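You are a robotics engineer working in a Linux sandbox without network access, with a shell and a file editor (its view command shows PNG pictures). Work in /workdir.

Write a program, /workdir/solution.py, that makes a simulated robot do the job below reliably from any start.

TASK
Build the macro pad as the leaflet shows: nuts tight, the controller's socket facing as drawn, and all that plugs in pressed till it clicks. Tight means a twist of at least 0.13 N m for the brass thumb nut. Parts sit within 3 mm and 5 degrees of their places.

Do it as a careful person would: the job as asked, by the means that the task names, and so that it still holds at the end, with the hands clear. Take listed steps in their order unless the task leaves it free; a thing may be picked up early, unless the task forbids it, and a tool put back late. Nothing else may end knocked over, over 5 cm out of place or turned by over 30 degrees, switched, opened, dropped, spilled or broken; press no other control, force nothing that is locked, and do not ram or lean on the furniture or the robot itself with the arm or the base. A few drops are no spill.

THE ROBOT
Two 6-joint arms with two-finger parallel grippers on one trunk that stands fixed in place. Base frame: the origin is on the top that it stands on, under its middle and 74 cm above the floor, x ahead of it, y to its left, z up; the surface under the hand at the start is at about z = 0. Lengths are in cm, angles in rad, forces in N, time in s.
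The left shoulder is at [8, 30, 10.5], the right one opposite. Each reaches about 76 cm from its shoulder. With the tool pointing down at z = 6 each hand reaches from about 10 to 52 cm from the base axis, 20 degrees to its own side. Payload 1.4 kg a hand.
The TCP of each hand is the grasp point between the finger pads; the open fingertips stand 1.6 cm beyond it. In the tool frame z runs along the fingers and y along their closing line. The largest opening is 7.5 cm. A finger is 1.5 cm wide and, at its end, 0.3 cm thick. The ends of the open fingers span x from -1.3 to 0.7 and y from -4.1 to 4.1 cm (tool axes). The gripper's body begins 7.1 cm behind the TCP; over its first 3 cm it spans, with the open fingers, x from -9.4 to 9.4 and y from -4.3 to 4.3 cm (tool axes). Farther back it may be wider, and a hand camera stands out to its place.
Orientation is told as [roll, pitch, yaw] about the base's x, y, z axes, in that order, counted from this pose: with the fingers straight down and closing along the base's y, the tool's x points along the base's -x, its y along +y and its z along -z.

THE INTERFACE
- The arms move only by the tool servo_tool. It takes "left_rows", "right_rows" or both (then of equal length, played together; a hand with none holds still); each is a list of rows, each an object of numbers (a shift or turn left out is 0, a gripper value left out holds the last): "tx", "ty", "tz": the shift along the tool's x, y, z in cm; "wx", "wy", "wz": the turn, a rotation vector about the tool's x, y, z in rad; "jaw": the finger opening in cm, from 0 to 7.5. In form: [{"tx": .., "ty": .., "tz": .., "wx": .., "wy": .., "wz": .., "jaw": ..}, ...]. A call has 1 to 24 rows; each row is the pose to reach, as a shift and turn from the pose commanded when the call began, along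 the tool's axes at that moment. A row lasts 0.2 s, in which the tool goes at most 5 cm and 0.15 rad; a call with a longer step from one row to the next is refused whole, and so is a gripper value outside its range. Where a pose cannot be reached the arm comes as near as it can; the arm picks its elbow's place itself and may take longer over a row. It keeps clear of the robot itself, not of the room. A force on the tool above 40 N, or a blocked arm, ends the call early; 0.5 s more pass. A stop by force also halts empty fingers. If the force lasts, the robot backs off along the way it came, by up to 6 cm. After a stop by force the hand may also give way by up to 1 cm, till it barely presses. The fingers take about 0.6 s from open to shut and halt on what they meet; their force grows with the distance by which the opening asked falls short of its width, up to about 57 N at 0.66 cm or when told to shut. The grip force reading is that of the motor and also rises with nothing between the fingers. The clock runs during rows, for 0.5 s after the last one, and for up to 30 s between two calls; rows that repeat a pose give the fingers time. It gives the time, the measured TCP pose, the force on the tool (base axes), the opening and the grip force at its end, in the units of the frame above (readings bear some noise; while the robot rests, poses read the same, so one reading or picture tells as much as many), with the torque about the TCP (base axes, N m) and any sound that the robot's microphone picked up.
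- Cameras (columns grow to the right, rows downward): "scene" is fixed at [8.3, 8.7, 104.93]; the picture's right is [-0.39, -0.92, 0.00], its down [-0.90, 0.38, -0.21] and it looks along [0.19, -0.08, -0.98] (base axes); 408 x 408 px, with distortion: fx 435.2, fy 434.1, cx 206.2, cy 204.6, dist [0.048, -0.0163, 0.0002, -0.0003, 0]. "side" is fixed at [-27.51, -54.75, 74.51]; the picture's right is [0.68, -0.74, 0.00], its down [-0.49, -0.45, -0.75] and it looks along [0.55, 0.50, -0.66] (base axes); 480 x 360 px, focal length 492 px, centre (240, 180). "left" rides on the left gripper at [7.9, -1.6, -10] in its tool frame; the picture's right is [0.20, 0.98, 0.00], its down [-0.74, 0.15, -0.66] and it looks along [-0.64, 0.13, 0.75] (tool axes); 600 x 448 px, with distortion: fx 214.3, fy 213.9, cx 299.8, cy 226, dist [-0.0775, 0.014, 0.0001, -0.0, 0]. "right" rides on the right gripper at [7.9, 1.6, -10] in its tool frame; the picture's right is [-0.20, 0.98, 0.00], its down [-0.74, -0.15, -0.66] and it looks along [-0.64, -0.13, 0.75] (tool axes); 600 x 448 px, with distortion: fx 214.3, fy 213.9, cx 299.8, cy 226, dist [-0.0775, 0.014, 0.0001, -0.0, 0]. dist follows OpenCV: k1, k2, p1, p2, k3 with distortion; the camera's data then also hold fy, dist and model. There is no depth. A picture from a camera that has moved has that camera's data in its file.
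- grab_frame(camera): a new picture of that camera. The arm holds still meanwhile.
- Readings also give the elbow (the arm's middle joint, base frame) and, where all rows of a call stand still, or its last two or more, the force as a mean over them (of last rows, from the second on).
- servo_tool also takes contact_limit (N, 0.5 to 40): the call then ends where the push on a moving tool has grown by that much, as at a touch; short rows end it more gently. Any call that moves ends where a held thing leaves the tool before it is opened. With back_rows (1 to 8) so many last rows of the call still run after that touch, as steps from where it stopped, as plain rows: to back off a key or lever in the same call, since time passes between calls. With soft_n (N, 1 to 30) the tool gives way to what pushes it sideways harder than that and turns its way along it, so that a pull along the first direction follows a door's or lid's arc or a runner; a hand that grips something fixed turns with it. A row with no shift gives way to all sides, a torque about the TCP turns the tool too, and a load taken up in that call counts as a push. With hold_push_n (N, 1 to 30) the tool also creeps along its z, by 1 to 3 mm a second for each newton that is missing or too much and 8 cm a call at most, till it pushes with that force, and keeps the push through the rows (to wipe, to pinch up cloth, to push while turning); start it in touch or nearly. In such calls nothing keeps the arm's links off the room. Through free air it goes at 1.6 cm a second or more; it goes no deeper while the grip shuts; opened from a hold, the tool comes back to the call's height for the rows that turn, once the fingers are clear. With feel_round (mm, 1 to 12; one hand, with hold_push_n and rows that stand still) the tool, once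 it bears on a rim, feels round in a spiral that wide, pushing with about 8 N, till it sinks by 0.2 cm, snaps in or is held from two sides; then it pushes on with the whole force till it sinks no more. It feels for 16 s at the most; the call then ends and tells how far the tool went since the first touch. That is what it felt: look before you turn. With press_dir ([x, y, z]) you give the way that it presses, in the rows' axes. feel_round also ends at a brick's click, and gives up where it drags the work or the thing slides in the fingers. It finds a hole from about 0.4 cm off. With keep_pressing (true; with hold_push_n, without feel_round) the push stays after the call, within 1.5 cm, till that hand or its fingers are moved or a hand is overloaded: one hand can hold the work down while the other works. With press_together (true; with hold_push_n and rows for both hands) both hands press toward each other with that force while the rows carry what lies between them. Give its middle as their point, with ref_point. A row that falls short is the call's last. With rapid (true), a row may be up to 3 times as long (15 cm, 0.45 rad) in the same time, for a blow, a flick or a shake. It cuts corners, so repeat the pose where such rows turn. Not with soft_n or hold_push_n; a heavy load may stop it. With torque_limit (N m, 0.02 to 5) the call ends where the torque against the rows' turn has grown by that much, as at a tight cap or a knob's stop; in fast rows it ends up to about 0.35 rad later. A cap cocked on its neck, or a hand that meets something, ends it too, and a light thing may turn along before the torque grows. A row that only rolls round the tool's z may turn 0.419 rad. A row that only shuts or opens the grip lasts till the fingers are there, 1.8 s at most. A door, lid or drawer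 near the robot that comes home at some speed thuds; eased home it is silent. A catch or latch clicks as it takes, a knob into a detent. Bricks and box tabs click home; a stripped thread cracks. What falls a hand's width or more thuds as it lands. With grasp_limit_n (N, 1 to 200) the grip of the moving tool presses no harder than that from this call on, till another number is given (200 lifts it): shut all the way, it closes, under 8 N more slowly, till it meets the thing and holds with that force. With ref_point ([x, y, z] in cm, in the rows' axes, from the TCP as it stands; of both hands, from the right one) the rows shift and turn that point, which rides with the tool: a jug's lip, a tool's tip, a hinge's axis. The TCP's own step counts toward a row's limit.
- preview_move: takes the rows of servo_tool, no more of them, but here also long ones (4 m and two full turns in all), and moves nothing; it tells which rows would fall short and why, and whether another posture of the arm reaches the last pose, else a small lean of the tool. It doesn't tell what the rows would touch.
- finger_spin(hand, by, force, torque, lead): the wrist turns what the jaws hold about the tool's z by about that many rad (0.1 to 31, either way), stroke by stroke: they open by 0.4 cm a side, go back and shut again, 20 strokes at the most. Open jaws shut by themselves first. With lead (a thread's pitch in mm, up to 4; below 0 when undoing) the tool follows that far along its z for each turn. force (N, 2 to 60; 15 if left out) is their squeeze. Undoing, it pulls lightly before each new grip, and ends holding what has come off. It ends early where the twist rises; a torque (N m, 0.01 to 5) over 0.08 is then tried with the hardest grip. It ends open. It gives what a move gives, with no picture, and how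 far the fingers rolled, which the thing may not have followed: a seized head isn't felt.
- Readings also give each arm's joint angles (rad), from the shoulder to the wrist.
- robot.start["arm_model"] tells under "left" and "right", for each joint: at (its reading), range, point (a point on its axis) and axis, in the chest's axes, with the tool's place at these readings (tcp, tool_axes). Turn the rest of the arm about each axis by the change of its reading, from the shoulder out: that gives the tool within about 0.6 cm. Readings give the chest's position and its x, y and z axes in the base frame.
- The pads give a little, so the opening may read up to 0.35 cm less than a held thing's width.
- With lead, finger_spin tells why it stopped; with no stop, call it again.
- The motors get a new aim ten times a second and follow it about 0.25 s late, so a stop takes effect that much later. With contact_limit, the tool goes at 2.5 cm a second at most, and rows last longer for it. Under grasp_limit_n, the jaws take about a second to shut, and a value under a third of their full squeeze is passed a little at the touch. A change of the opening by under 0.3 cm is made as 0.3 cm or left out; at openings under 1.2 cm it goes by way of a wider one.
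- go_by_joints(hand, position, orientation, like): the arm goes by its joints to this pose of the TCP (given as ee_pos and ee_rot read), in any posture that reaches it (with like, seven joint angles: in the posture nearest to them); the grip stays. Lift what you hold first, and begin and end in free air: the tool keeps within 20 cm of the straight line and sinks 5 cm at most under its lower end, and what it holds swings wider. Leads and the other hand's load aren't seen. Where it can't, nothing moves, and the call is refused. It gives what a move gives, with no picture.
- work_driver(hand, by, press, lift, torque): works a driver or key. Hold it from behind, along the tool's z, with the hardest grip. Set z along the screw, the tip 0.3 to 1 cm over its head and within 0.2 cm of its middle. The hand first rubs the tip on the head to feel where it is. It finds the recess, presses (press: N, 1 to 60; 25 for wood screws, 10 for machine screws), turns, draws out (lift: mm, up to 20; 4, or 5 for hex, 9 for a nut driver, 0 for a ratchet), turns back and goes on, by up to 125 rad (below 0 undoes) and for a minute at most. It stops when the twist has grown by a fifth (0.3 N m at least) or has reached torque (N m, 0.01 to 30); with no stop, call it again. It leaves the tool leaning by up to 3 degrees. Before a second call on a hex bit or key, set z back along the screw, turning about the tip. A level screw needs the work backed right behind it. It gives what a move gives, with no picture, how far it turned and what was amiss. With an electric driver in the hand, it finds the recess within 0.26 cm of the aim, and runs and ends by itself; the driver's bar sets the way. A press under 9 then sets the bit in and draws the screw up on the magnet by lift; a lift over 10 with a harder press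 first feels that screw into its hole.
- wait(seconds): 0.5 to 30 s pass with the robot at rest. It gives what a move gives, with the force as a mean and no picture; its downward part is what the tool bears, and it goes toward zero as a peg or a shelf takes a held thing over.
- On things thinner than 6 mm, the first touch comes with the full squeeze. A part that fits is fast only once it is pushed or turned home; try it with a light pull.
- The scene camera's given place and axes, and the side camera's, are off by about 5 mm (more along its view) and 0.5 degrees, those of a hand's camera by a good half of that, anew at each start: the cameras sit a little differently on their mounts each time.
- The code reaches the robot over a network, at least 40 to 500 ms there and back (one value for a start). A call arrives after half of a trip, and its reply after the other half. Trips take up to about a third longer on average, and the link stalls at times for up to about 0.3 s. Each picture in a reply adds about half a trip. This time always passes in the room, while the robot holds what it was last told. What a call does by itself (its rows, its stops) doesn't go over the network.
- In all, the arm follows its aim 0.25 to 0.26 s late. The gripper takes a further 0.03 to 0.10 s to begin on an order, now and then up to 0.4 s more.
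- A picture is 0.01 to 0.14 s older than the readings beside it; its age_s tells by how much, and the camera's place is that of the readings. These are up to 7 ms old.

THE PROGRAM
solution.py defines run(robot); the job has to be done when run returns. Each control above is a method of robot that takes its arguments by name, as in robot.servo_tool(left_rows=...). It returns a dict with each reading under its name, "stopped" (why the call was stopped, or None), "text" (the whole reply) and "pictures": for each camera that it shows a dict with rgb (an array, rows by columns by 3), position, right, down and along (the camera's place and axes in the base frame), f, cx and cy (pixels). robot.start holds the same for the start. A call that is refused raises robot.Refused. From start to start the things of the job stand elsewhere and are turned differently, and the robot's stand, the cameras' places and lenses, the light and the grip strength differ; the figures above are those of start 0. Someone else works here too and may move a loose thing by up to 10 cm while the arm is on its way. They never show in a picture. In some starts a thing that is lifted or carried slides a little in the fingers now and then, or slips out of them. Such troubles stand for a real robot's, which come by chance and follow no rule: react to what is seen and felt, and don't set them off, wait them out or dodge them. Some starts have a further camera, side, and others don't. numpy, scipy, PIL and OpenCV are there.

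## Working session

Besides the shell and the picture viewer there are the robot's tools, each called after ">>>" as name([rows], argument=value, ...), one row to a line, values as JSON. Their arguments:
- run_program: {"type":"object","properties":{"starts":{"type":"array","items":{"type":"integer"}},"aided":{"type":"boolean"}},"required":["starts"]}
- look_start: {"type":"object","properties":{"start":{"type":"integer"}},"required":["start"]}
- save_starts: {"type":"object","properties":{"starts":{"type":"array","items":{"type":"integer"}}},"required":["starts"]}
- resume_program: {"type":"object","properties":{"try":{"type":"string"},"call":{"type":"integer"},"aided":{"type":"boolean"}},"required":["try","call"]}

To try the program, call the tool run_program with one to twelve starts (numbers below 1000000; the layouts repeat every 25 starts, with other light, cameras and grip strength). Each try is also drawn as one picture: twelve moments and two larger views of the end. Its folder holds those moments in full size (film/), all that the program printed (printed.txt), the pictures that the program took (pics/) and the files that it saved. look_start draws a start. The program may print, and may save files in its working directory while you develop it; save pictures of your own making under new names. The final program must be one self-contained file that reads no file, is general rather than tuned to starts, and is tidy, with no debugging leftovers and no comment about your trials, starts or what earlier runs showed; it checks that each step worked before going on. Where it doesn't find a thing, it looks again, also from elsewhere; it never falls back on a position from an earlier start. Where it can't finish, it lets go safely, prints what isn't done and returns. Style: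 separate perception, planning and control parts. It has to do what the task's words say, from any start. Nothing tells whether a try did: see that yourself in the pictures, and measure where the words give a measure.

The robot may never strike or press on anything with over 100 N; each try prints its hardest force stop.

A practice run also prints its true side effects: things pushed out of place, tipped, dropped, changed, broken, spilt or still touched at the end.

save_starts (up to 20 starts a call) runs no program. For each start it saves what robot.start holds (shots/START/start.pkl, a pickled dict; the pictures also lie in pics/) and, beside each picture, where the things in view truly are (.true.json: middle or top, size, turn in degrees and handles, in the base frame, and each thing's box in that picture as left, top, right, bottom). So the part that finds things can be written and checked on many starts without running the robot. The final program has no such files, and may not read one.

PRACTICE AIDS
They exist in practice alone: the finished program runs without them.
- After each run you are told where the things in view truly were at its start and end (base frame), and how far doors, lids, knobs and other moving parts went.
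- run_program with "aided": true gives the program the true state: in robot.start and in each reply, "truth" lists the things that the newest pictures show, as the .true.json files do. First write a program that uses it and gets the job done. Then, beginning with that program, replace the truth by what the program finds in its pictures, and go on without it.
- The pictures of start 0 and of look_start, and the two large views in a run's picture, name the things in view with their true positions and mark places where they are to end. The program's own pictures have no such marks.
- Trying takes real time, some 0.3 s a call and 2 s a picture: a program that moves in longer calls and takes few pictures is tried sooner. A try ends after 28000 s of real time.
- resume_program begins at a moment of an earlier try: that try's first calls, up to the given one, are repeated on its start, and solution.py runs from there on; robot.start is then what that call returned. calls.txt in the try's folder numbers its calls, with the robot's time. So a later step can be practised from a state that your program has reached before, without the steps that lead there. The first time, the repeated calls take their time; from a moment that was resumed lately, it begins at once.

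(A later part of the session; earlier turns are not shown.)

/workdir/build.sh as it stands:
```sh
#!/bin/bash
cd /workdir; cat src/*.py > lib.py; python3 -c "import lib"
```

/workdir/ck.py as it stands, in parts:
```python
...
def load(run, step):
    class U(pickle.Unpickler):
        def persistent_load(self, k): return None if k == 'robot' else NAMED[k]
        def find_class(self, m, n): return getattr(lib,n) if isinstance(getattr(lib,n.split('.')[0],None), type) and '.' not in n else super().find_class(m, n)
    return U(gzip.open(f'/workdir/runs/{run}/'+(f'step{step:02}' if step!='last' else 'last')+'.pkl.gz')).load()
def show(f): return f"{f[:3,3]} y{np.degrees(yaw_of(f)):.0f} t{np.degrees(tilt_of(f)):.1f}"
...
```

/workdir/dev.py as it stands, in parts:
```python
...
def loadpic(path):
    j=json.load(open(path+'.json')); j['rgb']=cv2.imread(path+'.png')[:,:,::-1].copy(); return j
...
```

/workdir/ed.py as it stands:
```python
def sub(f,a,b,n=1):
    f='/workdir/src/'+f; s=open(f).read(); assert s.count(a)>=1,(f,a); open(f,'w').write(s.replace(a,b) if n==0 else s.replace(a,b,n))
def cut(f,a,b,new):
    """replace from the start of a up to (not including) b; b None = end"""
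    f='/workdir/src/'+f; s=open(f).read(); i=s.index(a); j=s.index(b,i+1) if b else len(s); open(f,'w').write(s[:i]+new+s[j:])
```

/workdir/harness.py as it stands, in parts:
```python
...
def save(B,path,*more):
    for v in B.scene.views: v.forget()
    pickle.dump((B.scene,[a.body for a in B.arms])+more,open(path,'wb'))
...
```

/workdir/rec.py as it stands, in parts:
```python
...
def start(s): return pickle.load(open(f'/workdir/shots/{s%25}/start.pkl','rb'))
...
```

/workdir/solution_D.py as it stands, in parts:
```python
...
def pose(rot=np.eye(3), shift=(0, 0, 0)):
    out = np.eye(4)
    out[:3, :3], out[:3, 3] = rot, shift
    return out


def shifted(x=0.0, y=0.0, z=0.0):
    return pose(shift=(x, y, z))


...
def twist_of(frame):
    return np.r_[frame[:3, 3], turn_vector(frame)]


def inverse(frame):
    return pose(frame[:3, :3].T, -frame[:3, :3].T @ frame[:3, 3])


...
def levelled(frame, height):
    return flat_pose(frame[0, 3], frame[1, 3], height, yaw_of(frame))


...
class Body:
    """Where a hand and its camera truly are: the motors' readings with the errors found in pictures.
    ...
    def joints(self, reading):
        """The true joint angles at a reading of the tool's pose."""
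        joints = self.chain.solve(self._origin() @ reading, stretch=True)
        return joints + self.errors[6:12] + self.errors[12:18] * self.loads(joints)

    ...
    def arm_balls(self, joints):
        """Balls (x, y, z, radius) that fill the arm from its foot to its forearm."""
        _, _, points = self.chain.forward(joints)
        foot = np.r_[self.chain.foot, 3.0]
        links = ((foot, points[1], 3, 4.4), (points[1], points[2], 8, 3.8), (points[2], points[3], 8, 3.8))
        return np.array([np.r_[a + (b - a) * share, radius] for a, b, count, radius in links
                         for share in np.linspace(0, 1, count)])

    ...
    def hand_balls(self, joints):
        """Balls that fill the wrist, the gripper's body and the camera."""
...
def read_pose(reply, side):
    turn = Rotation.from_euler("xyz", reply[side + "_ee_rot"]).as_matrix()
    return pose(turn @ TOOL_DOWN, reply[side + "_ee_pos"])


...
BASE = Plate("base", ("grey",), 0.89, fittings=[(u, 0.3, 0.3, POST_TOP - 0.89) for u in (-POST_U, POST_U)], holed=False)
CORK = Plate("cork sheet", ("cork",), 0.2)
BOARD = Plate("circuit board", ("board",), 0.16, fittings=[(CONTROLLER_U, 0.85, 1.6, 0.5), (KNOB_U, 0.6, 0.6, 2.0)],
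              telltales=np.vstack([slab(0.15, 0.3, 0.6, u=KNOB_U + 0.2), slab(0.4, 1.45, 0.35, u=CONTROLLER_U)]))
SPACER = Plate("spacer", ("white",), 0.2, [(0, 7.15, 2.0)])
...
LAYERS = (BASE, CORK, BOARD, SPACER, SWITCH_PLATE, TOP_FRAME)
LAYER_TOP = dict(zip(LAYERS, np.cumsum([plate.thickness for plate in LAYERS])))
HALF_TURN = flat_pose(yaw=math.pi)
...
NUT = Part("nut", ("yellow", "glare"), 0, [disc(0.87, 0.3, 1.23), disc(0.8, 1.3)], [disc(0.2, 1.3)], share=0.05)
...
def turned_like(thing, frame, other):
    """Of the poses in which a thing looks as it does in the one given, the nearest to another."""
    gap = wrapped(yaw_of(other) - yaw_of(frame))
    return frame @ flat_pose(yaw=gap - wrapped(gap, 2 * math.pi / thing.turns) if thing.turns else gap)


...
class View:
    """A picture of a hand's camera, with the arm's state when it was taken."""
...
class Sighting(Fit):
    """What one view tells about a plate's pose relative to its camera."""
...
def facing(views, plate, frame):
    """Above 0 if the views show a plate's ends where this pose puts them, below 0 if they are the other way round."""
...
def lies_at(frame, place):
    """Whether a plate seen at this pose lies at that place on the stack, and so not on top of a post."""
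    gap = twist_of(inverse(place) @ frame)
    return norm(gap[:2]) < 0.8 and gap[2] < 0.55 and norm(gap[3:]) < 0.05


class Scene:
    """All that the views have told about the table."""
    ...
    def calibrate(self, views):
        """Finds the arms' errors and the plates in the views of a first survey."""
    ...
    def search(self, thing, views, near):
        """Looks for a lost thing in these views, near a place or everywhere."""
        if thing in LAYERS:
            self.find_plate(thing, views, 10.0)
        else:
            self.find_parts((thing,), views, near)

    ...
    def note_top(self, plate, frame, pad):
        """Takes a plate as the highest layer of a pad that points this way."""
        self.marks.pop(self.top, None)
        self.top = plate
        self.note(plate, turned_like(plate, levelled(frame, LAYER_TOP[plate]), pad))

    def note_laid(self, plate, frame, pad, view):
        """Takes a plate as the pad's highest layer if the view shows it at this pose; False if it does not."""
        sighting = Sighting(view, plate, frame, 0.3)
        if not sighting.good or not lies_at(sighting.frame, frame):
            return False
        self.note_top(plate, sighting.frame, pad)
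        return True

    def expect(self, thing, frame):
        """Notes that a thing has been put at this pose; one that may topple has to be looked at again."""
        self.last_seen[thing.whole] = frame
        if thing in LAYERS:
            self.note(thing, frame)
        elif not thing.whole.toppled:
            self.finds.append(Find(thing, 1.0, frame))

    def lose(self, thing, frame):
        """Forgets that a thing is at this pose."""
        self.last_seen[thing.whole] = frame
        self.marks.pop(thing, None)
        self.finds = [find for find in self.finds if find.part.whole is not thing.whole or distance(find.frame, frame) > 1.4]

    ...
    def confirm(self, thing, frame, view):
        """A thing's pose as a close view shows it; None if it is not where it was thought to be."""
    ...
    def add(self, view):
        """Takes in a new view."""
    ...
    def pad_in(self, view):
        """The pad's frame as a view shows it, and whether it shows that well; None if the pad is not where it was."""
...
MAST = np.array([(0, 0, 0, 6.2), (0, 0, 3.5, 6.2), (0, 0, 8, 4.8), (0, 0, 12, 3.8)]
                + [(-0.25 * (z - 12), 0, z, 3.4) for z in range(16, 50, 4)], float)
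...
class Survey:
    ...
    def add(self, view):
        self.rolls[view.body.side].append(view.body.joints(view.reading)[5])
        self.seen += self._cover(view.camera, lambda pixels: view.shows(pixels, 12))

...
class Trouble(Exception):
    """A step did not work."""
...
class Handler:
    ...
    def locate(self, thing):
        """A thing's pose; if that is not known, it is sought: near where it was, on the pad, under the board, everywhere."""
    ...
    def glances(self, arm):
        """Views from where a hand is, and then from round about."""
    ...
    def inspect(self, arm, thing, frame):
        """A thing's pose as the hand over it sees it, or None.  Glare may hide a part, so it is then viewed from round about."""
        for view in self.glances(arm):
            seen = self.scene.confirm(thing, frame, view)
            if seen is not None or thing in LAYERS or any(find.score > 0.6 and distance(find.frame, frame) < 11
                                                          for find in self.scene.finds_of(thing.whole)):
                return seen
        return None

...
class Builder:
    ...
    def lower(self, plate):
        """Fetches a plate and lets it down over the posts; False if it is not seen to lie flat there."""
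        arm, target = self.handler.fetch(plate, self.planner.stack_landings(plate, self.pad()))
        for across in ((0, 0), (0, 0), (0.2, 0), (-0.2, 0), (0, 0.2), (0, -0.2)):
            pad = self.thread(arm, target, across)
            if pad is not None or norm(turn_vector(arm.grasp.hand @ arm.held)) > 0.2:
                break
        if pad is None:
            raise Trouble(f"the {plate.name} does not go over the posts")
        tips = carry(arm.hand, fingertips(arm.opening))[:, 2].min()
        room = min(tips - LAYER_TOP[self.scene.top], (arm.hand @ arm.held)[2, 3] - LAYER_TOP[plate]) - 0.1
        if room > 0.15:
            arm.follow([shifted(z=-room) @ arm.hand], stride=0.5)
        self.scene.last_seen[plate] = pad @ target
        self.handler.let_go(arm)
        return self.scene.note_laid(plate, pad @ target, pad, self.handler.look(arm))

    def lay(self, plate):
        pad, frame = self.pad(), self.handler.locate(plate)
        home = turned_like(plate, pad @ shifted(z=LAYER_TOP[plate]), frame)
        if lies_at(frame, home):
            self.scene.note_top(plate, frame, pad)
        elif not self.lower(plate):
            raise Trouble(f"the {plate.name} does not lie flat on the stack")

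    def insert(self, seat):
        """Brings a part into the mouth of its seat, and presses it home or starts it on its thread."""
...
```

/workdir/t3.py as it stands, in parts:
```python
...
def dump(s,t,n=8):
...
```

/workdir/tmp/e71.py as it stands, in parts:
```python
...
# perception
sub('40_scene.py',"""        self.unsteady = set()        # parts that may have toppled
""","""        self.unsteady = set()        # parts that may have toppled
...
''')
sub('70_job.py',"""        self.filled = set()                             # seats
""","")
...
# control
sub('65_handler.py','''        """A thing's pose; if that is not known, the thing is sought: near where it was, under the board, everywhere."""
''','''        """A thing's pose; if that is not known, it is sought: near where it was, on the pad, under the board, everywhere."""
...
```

```bash
cd /workdir; cat ck.py; sed -n 1,169p src/60_arm.py; sed -n 1,120p src/25_kit.py
```

```text
from rec import *
import lib, gzip, time
D_worth=[0]
def load(run, step):
    class U(pickle.Unpickler):
        def persistent_load(self, k): return None if k == 'robot' else NAMED[k]
        def find_class(self, m, n): return getattr(lib,n) if isinstance(getattr(lib,n.split('.')[0],None), type) and '.' not in n else super().find_class(m, n)
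    return U(gzip.open(f'/workdir/runs/{run}/'+(f'step{step:02}' if step!='last' else 'last')+'.pkl.gz')).load()
def show(f): return f"{f[:3,3]} y{np.degrees(yaw_of(f)):.0f} t{np.degrees(tilt_of(f)):.1f}"
setattr(lib.Handler,'<lambda>',lib.Handler.permits)
# ================================================================ control: one arm

ROW_KEYS = ("tx", "ty", "tz", "wx", "wy", "wz")


class Trouble(Exception):
    """A step did not work."""


class NoWay(Trouble):
    """A hand can't get to a pose."""


class Slip(Trouble):
    """What a hand held has left its fingers."""


class Arm:
    """One arm, moved to true poses of its hand."""

    def __init__(self, robot, side):
        self.robot, self.side = robot, side
        self.body = Body(side, robot.start)
        self.other = None
        self.thing = self.grasp = self.held = None      # what it holds, how, and that thing's pose in the hand's frame
        self.clicks = 0                                 # how many were heard during its moves, less the pops that undo one
        self.fell_short = False                         # whether its last move ended before its last row
        self.stuck = False                              # whether it could not go on along its last way
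        self.table_colour = None
        self._note(robot.start)

    def _note(self, reply):
        self.reading, self.opening = read_pose(reply, self.side), reply[self.side + "_width"]
        self.squeeze = reply[self.side + "_finger_force"]

    @property
    def hand(self):
        return self.body.hand(self.reading)

    @property
    def load(self):
        return carry_balls(self.held, self.thing.balls) if self.thing else NO_LOAD

    def grips(self):
        """Whether the fingers stand as far apart as they do on the thing of its grasp."""
        return -0.25 - self.grasp.play < self.opening - self.grasp.width < 0.25

    def balls(self):
        joints = self.body.joints(self.reading)
        return np.vstack([self.body.arm_balls(joints), self.body.hand_balls(joints),
                          carry_balls(self.hand, finger_balls(self.opening))])

    def view_of(self, picture):
        balls = np.vstack([self.body.arm_balls(self.body.joints(self.reading)), self.other.balls(), MAST])
        view = View(picture, self.body, self.reading, self.opening, balls, self.table_colour)
        self.table_colour = view.table
        return view

    def look(self):
        return self.view_of(self.robot.grab_frame(camera=self.side)["pictures"][self.side])

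    def play(self, rows, **options):
        """Plays rows; True if a limit on the torque ended them."""
        try:
            reply = self.robot.servo_tool(**{self.side + "_rows": rows}, **options)
        except self.robot.Refused as refusal:
            raise Trouble(f"a move was refused: {refusal}")
        self._note(reply)
        released = "left the tool" in (reply["stopped"] or "") and not self.thing
        self.fell_short = "out of reach" in reply["text"] or released
        heard = " ".join(line for line in reply["text"].splitlines() if "heard" in line)
        self.clicks += heard.count("snap") + heard.count("click") - heard.count("pop")
        if self.thing and not self.grips():
            raise Slip(f"the {self.thing.name} has slipped")
        if "leant" in reply["text"]:
            raise Trouble("the arm has met something")
        limited = "torque_limit" in options and "torque" in (reply["stopped"] or "")
        if reply["stopped"] and not limited and not released:
            raise Trouble(reply["stopped"])
        return limited

    def _row(self, reading, jaw):
        row = dict(zip(ROW_KEYS, twist_of(inverse(self.reading) @ reading).tolist()))
        return row if jaw is None else dict(row, jaw=float(jaw))

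    def follow(self, hands, jaw=None, stride=4.2, **options):
        """Moves the hand through these poses; the fingers go to the jaw once it has reached the first."""
        steps, last = [], self.reading
        for index, goal in enumerate(map(self.body.reading_for, hands)):
            gap = twist_of(inverse(last) @ goal)
            count = math.ceil(max(norm(gap[:3]) / stride, norm(gap[3:]) / 0.146, 0.5))
            steps += [(blend(last, goal, (i + 1) / count), jaw if index else None) for i in range(count)]
            last = goal
        shortfalls = 0
        while steps:
            gap = twist_of(inverse(self.reading) @ steps[0][0])
            count = math.ceil(max(norm(gap[:3]) / 4.9, norm(gap[3:]) / 0.148))
            steps[:0] = [(blend(self.reading, steps[0][0], i / count), None) for i in range(1, count)]
            count = next((i for i, (step, _) in enumerate(steps[:24]) if norm(turn_vector(inverse(self.reading) @ step)) > 3.0), 24)
            self.play([self._row(*step) for step in steps[:count]], **options)
            misses = [norm(twist_of(inverse(self.reading) @ step) * [1, 1, 1, 5, 5, 5]) for step, _ in steps[:count]]
            reached = np.argmin(misses) if self.fell_short else len(misses) - 1
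            steps, shortfalls = steps[reached + 1:], shortfalls + self.fell_short
            self.stuck = misses[reached] > 4.5 or shortfalls > 8
            if self.stuck:
                raise Trouble("the arm did not get there")

    def swing(self, hand):
        """Goes to a pose by a way that the robot finds itself."""
        reading, self.stuck = self.body.reading_for(hand), False
        turn = Rotation.from_matrix(reading[:3, :3] @ TOOL_DOWN.T).as_euler("xyz")
        try:
            self._note(self.robot.go_by_joints(hand=self.side, position=reading[:3, 3].tolist(), orientation=turn.tolist(),
                                               like=np.insert(self.body.chain.solve(reading), 2, 0).tolist()))
        except self.robot.Refused as refusal:
            raise Trouble(f"a move was refused: {refusal}")

    def may_follow(self, hands, way=()):
        """Whether the robot's own check lets the hand follow these poses, once it has come along a way."""
        way = way[::-math.ceil(len(way) / 16) or 1][::-1]
        gaps = np.array([twist_of(inverse(self.reading) @ self.body.reading_for(hand)) for hand in [*way, *hands]])
        for last, turn in zip(gaps[:, 3:], gaps[1:, 3:]):
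            if norm(turn - last) > math.pi:      # it has gone past half a turn
                turn -= 2 * math.pi * unit(turn)
        rows = [dict(zip(ROW_KEYS, gap)) for gap in gaps.tolist()]
        try:
            text = self.robot.preview_move(**{self.side + "_rows": rows})["text"]
        except self.robot.Refused:
            return False
        short = re.search(r"fall short: [^(]*?(\d+) \(", text)
        return not (short and int(short[1]) > len(way) and "robot's body" in text)

    def miss(self, hand, lever=3.0):
        """How far the hand is from a pose, counting a turn by what it does at the lever's end."""
        gap = twist_of(inverse(self.hand) @ hand)
        return math.hypot(norm(gap[:3]), lever * norm(gap[3:]))

    def settle(self, hand, within=0.12, lever=3.0, tries=3):
        """Corrects the hand's pose till it is near enough."""
        for _ in range(tries):
            if self.miss(hand, lever) > within:
                self.follow([hand], stride=1.5)

    def set_jaw(self, opening, **options):
        self.play([{"jaw": float(opening)}], **options)

    def press(self, force, twist=0.0):
        """Goes straight down till the hand pushes with this force, twisting to and fro meanwhile."""
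        rows = [{"wz": twist * way} for way in (0, 1, 1, -1, -1, 0)] if twist else [{}] * 4
        self.play(rows, hold_push_n=force, press_dir=(-self.hand[2, :3]).tolist())

    def nudge(self, shifts, **options):
        """Shifts the hand's aim, one row for each shift (base axes, all from the present aim)."""
        self.play([dict(zip(ROW_KEYS, (self.hand[:3, :3].T @ shift).tolist())) for shift in np.array(shifts, float)], **options)

    def drag(self, shift, force):
        """Moves the hand by a level shift while it pushes down with this force."""
        shares = np.linspace(0, 1, math.ceil(norm(shift) / 0.4) + 1)[1:]
        self.nudge(np.outer(shares, shift), hold_push_n=force, press_dir=(-self.hand[2, :3]).tolist())

    def twirl(self, place, yaw, jaw, step, **options):
        """Sets the fingers, then turns the upright hand at a place to a yaw; True if a limit on the torque ended that."""
        start = hand_yaw(self.hand)
        turn = wrapped(yaw - start)
        hands = [tool_pose(place, start + turn * share) for share in np.linspace(0, 1, math.ceil(abs(turn) / step) + 1)[1:]]
        pause = [] if jaw is None else [{"jaw": jaw}] * 3
        return self.play(pause + [self._row(self.body.reading_for(hand), None) for hand in hands], **options)


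# ================================================================ the kit, as the leaflet draws it

# The pad's axes: u runs from the controller to the knob, the USB socket faces +v, z is up.
HALF_LENGTH, HALF_WIDTH = 10.0, 2.8
POST_U, POST_TOP, PAD_TOP = 8.8, 3.2, 3.8
STICK_TOP = 1.2
CONTROLLER_U, KNOB_U = -5.8, 5.4
KEY_U = {"red": -3.25, "yellow": -1.35, "green": 0.55, "blue": 2.45}

# Colours, as ranges of brightness, warmth and greenness (see tones).
SHADES = {
    "grey": ((-1.0, 0.45), (0.11, 0.24), (-0.05, 0.03)),
    "white": ((0.05, 1.2), (0.14, 0.33), (-0.04, 0.04)),
    "cork": ((-0.6, 0.4), (0.62, 0.95), (0.0, 0.11)),
    "orange": ((-0.6, 0.4), (1.0, 1.9), (-0.1, 0.14)),
    "paled": ((-0.5, 0.6), (0.4, 1.0), (-0.13, -0.05)),
    "board": ((-1.3, 0.4), (-0.3, 0.25), (0.17, 1.0)),
    "black": ((-3.0, -0.85), (-0.2, 0.35), (-0.12, 0.1)),
    "neutral": ((-3.0, 2.0), (0.12, 0.3), (-0.13, 0.04)),
    "glare": ((0.6, 2.0), (0.15, 1.2), (-0.05, 0.3)),
    "red": ((-1.3, 0.8), (0.55, 1.7), (-0.7, -0.15)),
    "yellow": ((-1.2, 0.9), (0.6, 1.7), (0.15, 0.6)),
    "green": ((-1.4, 0.6), (-0.15, 0.25), (0.22, 0.8)),
    "blue": ((-1.4, 0.5), (-1.3, -0.25), (-0.16, 0.08)),
    "sheen": ((-1.4, 0.9), (-1.3, -0.17), (-0.16, 0.06)),
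    "purple": ((-1.5, 0.3), (-0.2, 0.17), (-0.6, -0.13)),
}
NEUTRAL = np.array([0.0, 0.1, 0.0])      # between the table and what has no colour


def rim_samples(u, v, half_u, half_v, corner, inward=False):
    """Points (u, v) along a rounded rectangle, each with the direction that leads off the plate."""
    rows = []
    for quarter in range(4):
        angle = quarter * math.pi / 2
        out, along = np.array([math.cos(angle), math.sin(angle)]), np.array([-math.sin(angle), math.cos(angle)])
        deep, long = (half_u, half_v) if quarter % 2 == 0 else (half_v, half_u)
        straight = long - max(corner, 0.25)
        if straight > 0.1:
            rows += [np.r_[out * deep + along * t, out] for t in np.linspace(-straight, straight, int(5 * straight) + 2)]
        for turn in (0.39, 1.18) if corner > 0.2 else ():
            slant = out * math.cos(turn) + along * math.sin(turn)
            rows.append(np.r_[out * (deep - corner) + along * (long - corner) + slant * corner, slant])
    return (np.array(rows) + [u, v, 0, 0]) * ([1, 1, -1, -1] if inward else 1)


def slab(half_u, half_v, *heights, u=0.0, v=0.0):
    return np.array([(u + a * half_u, v + b * half_v, z) for z in heights for a in (-1, 1) for b in (-1, 1)])


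def disc(radius, *heights):
    return np.array([(radius * math.cos(a), radius * math.sin(a), z) for z in heights
                     for a in np.linspace(0, 2 * math.pi, 24, endpoint=False)])


class Plate:
    """A layer of the pad.  Its frame's origin is the middle of its top."""

    half_sizes = np.array([HALF_LENGTH, HALF_WIDTH])
    balls = np.array([(u, v, 0, 1.2) for u in np.linspace(-9, 9, 7) for v in (-1.8, 1.8)])

    def __init__(self, name, shades, thickness, windows=(), fittings=(), telltales=(), holed=True):
        self.name, self.thickness = name, thickness
        self.shades = shades                             # its own shade, then others that it shows
        self.windows = list(windows)                     # u, half length, half width
        self.fittings = list(fittings)                   # the same and a height, for things that stand on it
        self.telltales = np.array(telltales)             # points that have its shade only if it is turned end for end
        self.turns = 1 if len(telltales) else 2          # in how many ways it looks the same
        self.rest = thickness                            # its frame's height on the table
        self.whole, self.toppled = self, []
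        self.corners = slab(HALF_LENGTH + 0.1, HALF_WIDTH + 0.1, 0, -thickness)
        rims = [rim_samples(0, 0, HALF_LENGTH, HALF_WIDTH, 0.6)]
        rims += [rim_samples(u, 0, half_u, half_v, 0, True) for u, half_u, half_v in windows]
        rims += [rim_samples(u, 0, 0.3, 0.3, 0.3, True) for u in (-POST_U, POST_U) if holed]
        samples = np.vstack(rims)
        self.points, self.normals = (np.c_[samples[:, i:i + 2], np.zeros(len(samples))] for i in (0, 2))
        self.vague = 1.0 + (np.abs(np.abs(samples[:, 0]) - POST_U) + np.abs(samples[:, 1]) < 0.5)

    def outline(self, seen, rough):
        """Points on the rims; for each, the way off the plate in the picture, its flank's width and its vagueness."""
        pixels = seen(self.points)
        along = unit(seen(self.points + 0.02 * np.cross(UP, self.normals)) - pixels)
        across = np.c_[-along[:, 1], along[:, 0]]
        outward = ((seen(self.points + 0.02 * self.normals) - pixels) * across).sum(1) / 0.02
        across *= np.sign(outward)[:, None]
        flank = np.maximum(((seen(self.points - UP * self.thickness) - pixels) * across).sum(1), 0)
        points = self.points - np.outer(flank > 0, UP) * self.thickness * (1.0 if rough else 0.5)
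        return [values[np.abs(outward) > 2.5] for values in (points, across, flank, self.vague)]

    def covers(self, u, v):
        """Whether the plate's top is at these places."""
        inside = (np.abs(u) < HALF_LENGTH) & (np.abs(v) < HALF_WIDTH)
        for middle, half_u, half_v, *_ in self.windows + self.fittings:
            inside &= (np.abs(u - middle) > half_u) | (np.abs(v) > half_v)
        return inside

    def relief(self, local, margin):
        """How far above its frame's plane it reaches within a margin of these points."""
        return np.max([height * (np.abs(local[..., 0] - u) < half_u + margin) * (np.abs(local[..., 1]) < half_v + margin)
                       for u, half_u, half_v, height in self.fittings] + [0 * local[..., 0]], 0)


BASE = Plate("base", ("grey",), 0.89, fittings=[(u, 0.3, 0.3, POST_TOP - 0.89) for u in (-POST_U, POST_U)], holed=False)
CORK = Plate("cork sheet", ("cork",), 0.2)
BOARD = Plate("circuit board", ("board",), 0.16, fittings=[(CONTROLLER_U, 0.85, 1.6, 0.5), (KNOB_U, 0.6, 0.6, 2.0)],
              telltales=np.vstack([slab(0.15, 0.3, 0.6, u=KNOB_U + 0.2), slab(0.4, 1.45, 0.35, u=CONTROLLER_U)]))
SPACER = Plate("spacer", ("white",), 0.2, [(0, 7.15, 2.0)])
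SWITCH_PLATE = Plate("switch plate", ("white",), 0.3,
                     [(CONTROLLER_U, 1.0, 1.8), (KNOB_U, 0.75, 0.75)] + [(u, 0.7, 0.7) for u in KEY_U.values()],
                     telltales=np.vstack([slab(0.4, 1.25, 0, u=CONTROLLER_U), slab(0.05, 0.3, 0, u=-3.55)]))
TOP_FRAME = Plate("top frame", ("orange", "paled"), 0.3, [(0, 7.15, 2.0)])
LAYERS = (BASE, CORK, BOARD, SPACER, SWITCH_PLATE, TOP_FRAME)
LAYER_TOP = dict(zip(LAYERS, np.cumsum([plate.thickness for plate in LAYERS])))
HALF_TURN = flat_pose(yaw=math.pi)


class Part:
    """A small part.  Its frame's origin is the middle of its foot; its axes are the pad's once it is in place."""

    def __init__(self, name, shades, turns, body, trim=(), share=0.4, least=0.55, solids=(), topples=()):
```

```bash
cd /workdir; cat > tmp/rp129.py <<'E'
import sys; sys.path.insert(0,'/workdir')
from ck import *
def cam(p): return pose(Rotation.from_matrix(np.c_[p['right'],p['down'],p['along']]).as_matrix(), p['position'])
deg=lambda t:t*[1,1,1,57.3,57.3,57.3]
ST=start(129); Bd={k:Body(k,ST) for k in ('right','left')}
nominal={k:Bd[k].mount.copy() for k in Bd}
last={k:read_pose(ST,k) for k in Bd}; table={k:None for k in Bd}
def view(n,side='right',opening=7.5):
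    p=loadpic(f'/workdir/runs/071_start129/pics/{n:03}_{side}'); b=Bd[side]; last[side]=r=cam(p)@inverse(nominal[side])
    o=Bd['left' if side=='right' else 'right']; oj=o.joints(last[o.side])
    balls=np.vstack([b.arm_balls(b.joints(r)),MAST]+([o.arm_balls(oj),o.hand_balls(oj)] if n<17 else []))
    v=View(p,b,r,opening,balls,table[side]); table[side]=v.table; return v
S=Scene(list(Bd.values()))
vs=[view(0,'right'),view(0,'left')]+[view(n,'left') for n in (2,5,7,10,12)]+[view(n) for n in (18,20,23,25,28,30,33,35,38,40,43)]
S.calibrate(vs)
for p,m in S.marks.items(): print(p.name,show(m.frame),len(m.sightings))
pickle.dump((S,Bd,last,table,nominal),open('/workdir/tmp/s129.pkl','wb'))
E
time python3 tmp/rp129.py
cat > tmp/rp129b.py <<'E'
exec(open('/workdir/tmp/rp129.py').read().split('S=Scene')[0])
S,Bd,last,table,nominal=pickle.load(open('/workdir/tmp/s129.pkl','rb'))
byname={p.name:p for p in LAYERS}
S.marks={byname[p.name]:m for p,m in S.marks.items()}; S.finds=[]
def look(n,op):
    v=view(n,'right',op); S.add(v); return v
def rep(tag,plate,f,v):
    s=Sighting(v,plate,f,0.3); print(tag,plate.name,'good',s.good,'anch',s.anchored,'ref',s.refuted,s.agreeing,s.shown,deg(twist_of(inverse(f)@s.frame)),show(s.frame)); return s
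b=S.marks[BASE].frame; S.note_top(BASE,b,levelled(b,0)); look(135,7); S.lose(CORK,S.marks[CORK].frame)
pad=S.pad
v=look(163,7); rep('laid',CORK,pad@shifted(z=LAYER_TOP[CORK]),v); print(S.note_laid(CORK,pad@shifted(z=LAYER_TOP[CORK]),pad,v))
look(165,2.5); S.lose(BOARD,S.marks[BOARD].frame)
v=look(177,1.06); pad,good=S.pad_in(v); print(show(pad),good)
for turn in (np.eye(4),HALF_TURN):
  f=pad@shifted(z=LAYER_TOP[BOARD])@turn
  for n in (187,190):
    v=view(n,'right',2.5); rep(n,BOARD,f,v); print(facing([v],BOARD,f))
E
time python3 tmp/rp129b.py
```

```text
top frame [ 37.07 -15.25   1.5 ] y101 t0.1 8
switch plate [ 23.71 -14.91   1.53] y-87 t0.1 7
circuit board [ 26.49 -67.14   1.37] y-19 t0.6 6
spacer [ 39.5  -61.79   1.4 ] y90 t0.1 7
cork sheet [ 38.21 -38.95   1.4 ] y93 t0.1 12
base [ 24.02 -38.3    0.88] y90 t0.0 12
laid cork sheet good True anch True ref False 131 140 [ 0.2  -0.09  0.04 -0.17  0.1   0.47] [ 24.08 -38.22   1.13] y90 t0.2
True
[ 24.04 -38.34  -0.02] y90 t0.0 True
187 circuit board good False anch False ref False 68 83 [ 0.   -0.01  0.01 -0.15 -0.02 -0.25] [ 24.05 -38.34   1.24] y90 t0.2
-0.5533256198978052
190 circuit board good True anch True ref False 83 89 [-0.08  0.04  0.03 -0.19 -0.51 -0.44] [ 24.   -38.43   1.27] y90 t0.5
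-0.7996056602860335
187 circuit board good False anch False ref False 68 83 [-0.01  0.01  0.01  0.14 -0.01 -0.26] [ 24.05 -38.34   1.24] y-90 t0.1
0.5533256198978052
190 circuit board good True anch True ref False 83 89 [ 0.07 -0.04  0.04  0.17  0.52 -0.44] [ 24.   -38.42   1.27] y-90 t0.5
0.7996056602860335
real	0m13.619s
user	0m13.258s
sys	0m0.353s

real	0m0.926s
user	0m0.996s
sys	0m0.120s
```

```bash
cd /workdir; cat > tmp/edE.py <<'E'
import sys; sys.path.insert(0,'/workdir')
from ed import *
sub('40_scene.py','''    def expect(self, thing, frame):''','''    def adopt(self, thing, frame):
        """Takes a thing as the pad's highest layer if it is the next one and this pose is its place; False if not."""
        if self.top not in self.marks or (self.top, thing) not in zip(LAYERS, LAYERS[1:]):
            return False
        if not lies_at(frame, turned_like(thing, self.pad @ shifted(z=LAYER_TOP[thing]), frame)):
            return False
        self.note_top(thing, frame, self.pad)
        return True

    def expect(self, thing, frame):''')
sub('65_handler.py','''            seen = self.scene.confirm(thing, frame, view)
''','''            seen = self.scene.confirm(thing, frame, view)
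            if seen is not None and self.scene.adopt(thing, seen):
                raise Trouble(f"the {thing.name} lies on the stack already")
''')
sub('70_job.py','''        return self.scene.note_laid(plate, pad @ target, pad, self.handler.look(arm))

    def lay(self, plate):
        pad, frame = self.pad(), self.handler.locate(plate)
        home = turned_like(plate, pad @ shifted(z=LAYER_TOP[plate]), frame)
        if lies_at(frame, home):
            self.scene.note_top(plate, frame, pad)
        elif not self.lower(plate):
            raise Trouble(f"the {plate.name} does not lie flat on the stack")
''','''        return any(self.scene.note_laid(plate, pad @ target, pad, view) for view in self.handler.glances(arm))

    def lay(self, plate):
        self.handler.locate(self.scene.top)
        if self.scene.top is plate or self.scene.adopt(plate, self.handler.locate(plate)):
            return
        if not self.lower(plate):
            raise Trouble(f"the {plate.name} is not seen to lie flat on the stack")
''')
E
python3 tmp/edE.py; ./build.sh; diff lib.py solution_D.py; grep -n "def turned_like" -A8 lib.py; grep -n "def levelled" -A5 lib.py
cat >> tmp/rp129b.py <<'E'
f=pad@shifted(z=LAYER_TOP[BOARD])@HALF_TURN
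S.last_seen[BOARD]=f; v=view(187,'right',2.5); S.search(BOARD,[v],None); g=S.marks[BOARD].frame; print('located',show(g), 'pad',show(S.pad))
S.marks[CORK].frame=S.marks[CORK].frame@HALF_TURN
print('adopt rough',S.adopt(BOARD,g))
seen=S.confirm(BOARD,g,view(190,'right',2.5)); print(show(seen),S.adopt(SPACER,seen),S.adopt(NUT,seen),S.adopt(BOARD,seen),S.top.name,show(S.pad))
E
python3 tmp/rp129b.py | tail -4
python3 -c "
from PIL import Image; import glob,os
ds=sorted(glob.glob('runs/071_*'))
print(sorted(os.listdir(ds[0]+'/film')))
im=Image.new('RGB',(1800,448*4))
for i,d in enumerate(ds):
    fs=sorted(glob.glob(d+'/pics/*.png')); im.paste(Image.open(fs[-1]),((i%3)*600,(i//3)*448))
im.save('v/b.png')
ims=[Image.open(sorted(glob.glob(d+'/film/*'))[-1]) for d in ds]; w,h=ims[0].size; print(w,h)
im=Image.new('RGB',(w*4,h*3))
for i,m in enumerate(ims): im.paste(m,((i%4)*w,(i//4)*h))
im.thumbnail((2000,2000)); im.save('v/a.png')
"
```

```text
1391,1399d1390
<     def adopt(self, thing, frame):
<         """Takes a thing as the pad's highest layer if it is the next one and this pose is its place; False if not."""
<         if self.top not in self.marks or (self.top, thing) not in zip(LAYERS, LAYERS[1:]):
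<             return False
<         if not lies_at(frame, turned_like(thing, self.pad @ shifted(z=LAYER_TOP[thing]), frame)):
<             return False
<         self.note_top(thing, frame, self.pad)
<         return True
< 
2531,2532d2521
<             if seen is not None and self.scene.adopt(thing, seen):
<                 raise Trouble(f"the {thing.name} lies on the stack already")
3015c3004
<         return any(self.scene.note_laid(plate, pad @ target, pad, view) for view in self.handler.glances(arm))
---
>         return self.scene.note_laid(plate, pad @ target, pad, self.handler.look(arm))
3018,3022c3007,3012
<         self.handler.locate(self.scene.top)
<         if self.scene.top is plate or self.scene.adopt(plate, self.handler.locate(plate)):
<             return
<         if not self.lower(plate):
<             raise Trouble(f"the {plate.name} is not seen to lie flat on the stack")
---
>         pad, frame = self.pad(), self.handler.locate(plate)
>         home = turned_like(plate, pad @ shifted(z=LAYER_TOP[plate]), frame)
>         if lies_at(frame, home):
>             self.scene.note_top(plate, frame, pad)
>         elif not self.lower(plate):
>             raise Trouble(f"the {plate.name} does not lie flat on the stack")
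494:def turned_like(thing, frame, other):
495-    """Of the poses in which a thing looks as it does in the one given, the nearest to another."""
496-    gap = wrapped(yaw_of(other) - yaw_of(frame))
497-    return frame @ flat_pose(yaw=gap - wrapped(gap, 2 * math.pi / thing.turns) if thing.turns else gap)
498-
499-
500-# ================================================================ perception: pictures
501-
502-TABLE_RGB = np.array([95.0, 105.0, 115.0])      # every picture is balanced to give the table this colour
103:def levelled(frame, height):
104-    return flat_pose(frame[0, 3], frame[1, 3], height, yaw_of(frame))
105-
106-
107-def spiral(inner, outer, turns):
108-    """24 level shifts that wind out from one radius to another and come back to the middle."""
0.7996056602860335
located [ 24.04 -37.57   1.27] y-90 t0.9 pad [ 24.05 -38.34   0.  ] y90 t0.0
adopt rough True
[ 24.   -38.37   1.31] y-90 t0.9 False False False circuit board [ 24.04 -37.57   0.  ] y-90 t0.0
['00_0s.png', '01_42s.png', '02_99s.png', '03_144s.png', '04_208s.png', '05_292s.png', '06_457s.png', '07_629s.png', '08_817s.png', '09_954s.png', '10_1118s.png', '11_1267s.png']
640 400
```

View /workdir/v/a.png

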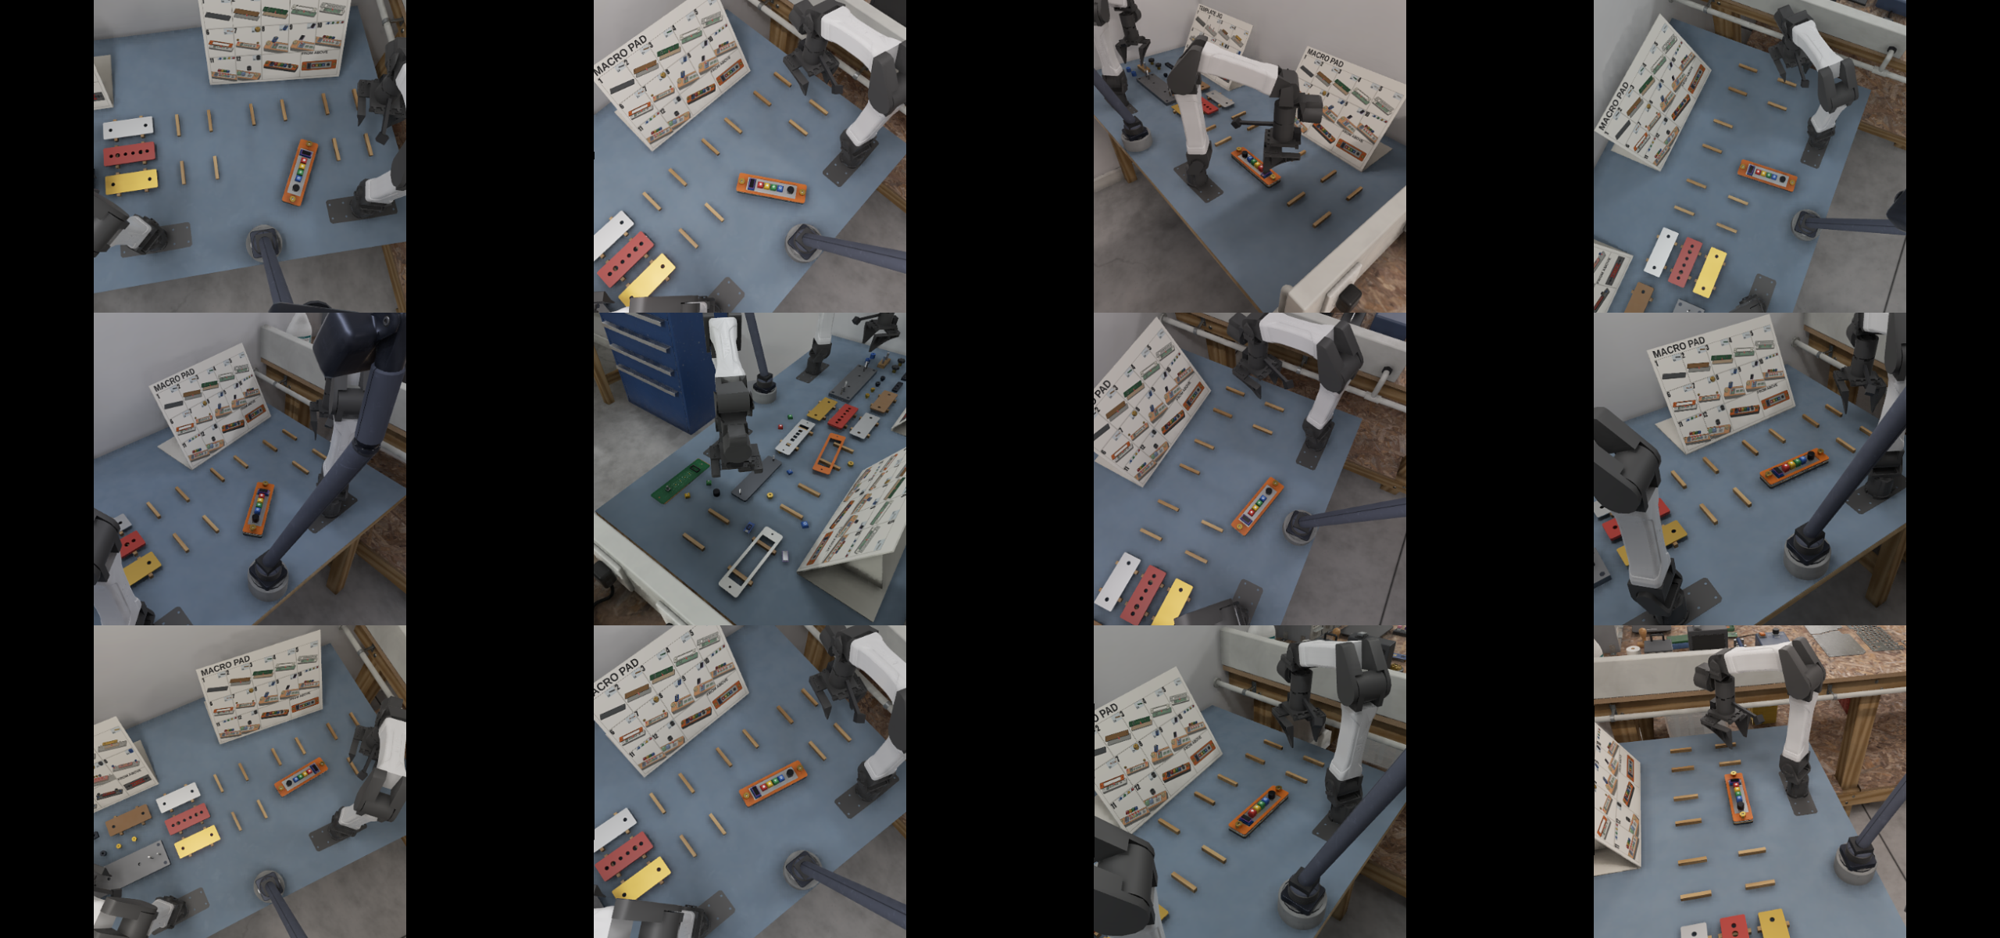

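```bash
cd /workdir; cat > tmp/edE2.py <<'E'
import sys; sys.path.insert(0,'/workdir')
from ed import *
sub('40_scene.py','''        if not lies_at(frame, turned_like(thing, self.pad @ shifted(z=LAYER_TOP[thing]), frame)):
            return False
        self.note_top(thing, frame, self.pad)
        return True
''','''        home = turned_like(thing, self.pad @ shifted(z=LAYER_TOP[thing]), frame)
        if not lies_at(frame, home):
            return False
        self.note_top(thing, home, self.pad)
        return True
''')
E
python3 tmp/edE2.py; ./build.sh
sed -i "s/^print('adopt rough'.*/print('adopt off',S.adopt(BOARD,shifted(y=0.2)@g), S.adopt(BOARD,shifted(z=1.0)@f), S.adopt(BOARD,f@HALF_TURN))/" tmp/rp129b.py
python3 tmp/rp129b.py | tail -3
grep -n "scene.top\b\|self.top\b" lib.py | wc -l; grep -n "\.inspect(" lib.py; python3 -m pyflakes lib.py 2>&1 | head; awk 'length>140' lib.py | wc -l
```

```text
located [ 24.04 -37.57   1.27] y-90 t0.9 pad [ 24.05 -38.34   0.  ] y90 t0.0
adopt off False False False
[ 24.   -38.37   1.31] y-90 t0.9 False False True circuit board [ 24.05 -38.34   0.  ] y-90 t0.0
29
2592:            frame = self.inspect(arm, thing, frame)
2652:        frame = self.inspect(arm, plate, frame)
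2690:        place = self.inspect(arm, NUT, place)
python3.13: No module named pyflakes
7
```

```bash
cd /workdir; cp lib.py solution.py; cp lib.py solution_E.py; rm -rf src_E; cp -r src src_E; python3 -c "import ast;ast.parse(open('solution.py').read())"; tail -3 solution.py
```

```text
    trouble = builder.attempt(builder.withdraw, ())
    if trouble:
        print(f"Could not withdraw the hands: {trouble}.")
```

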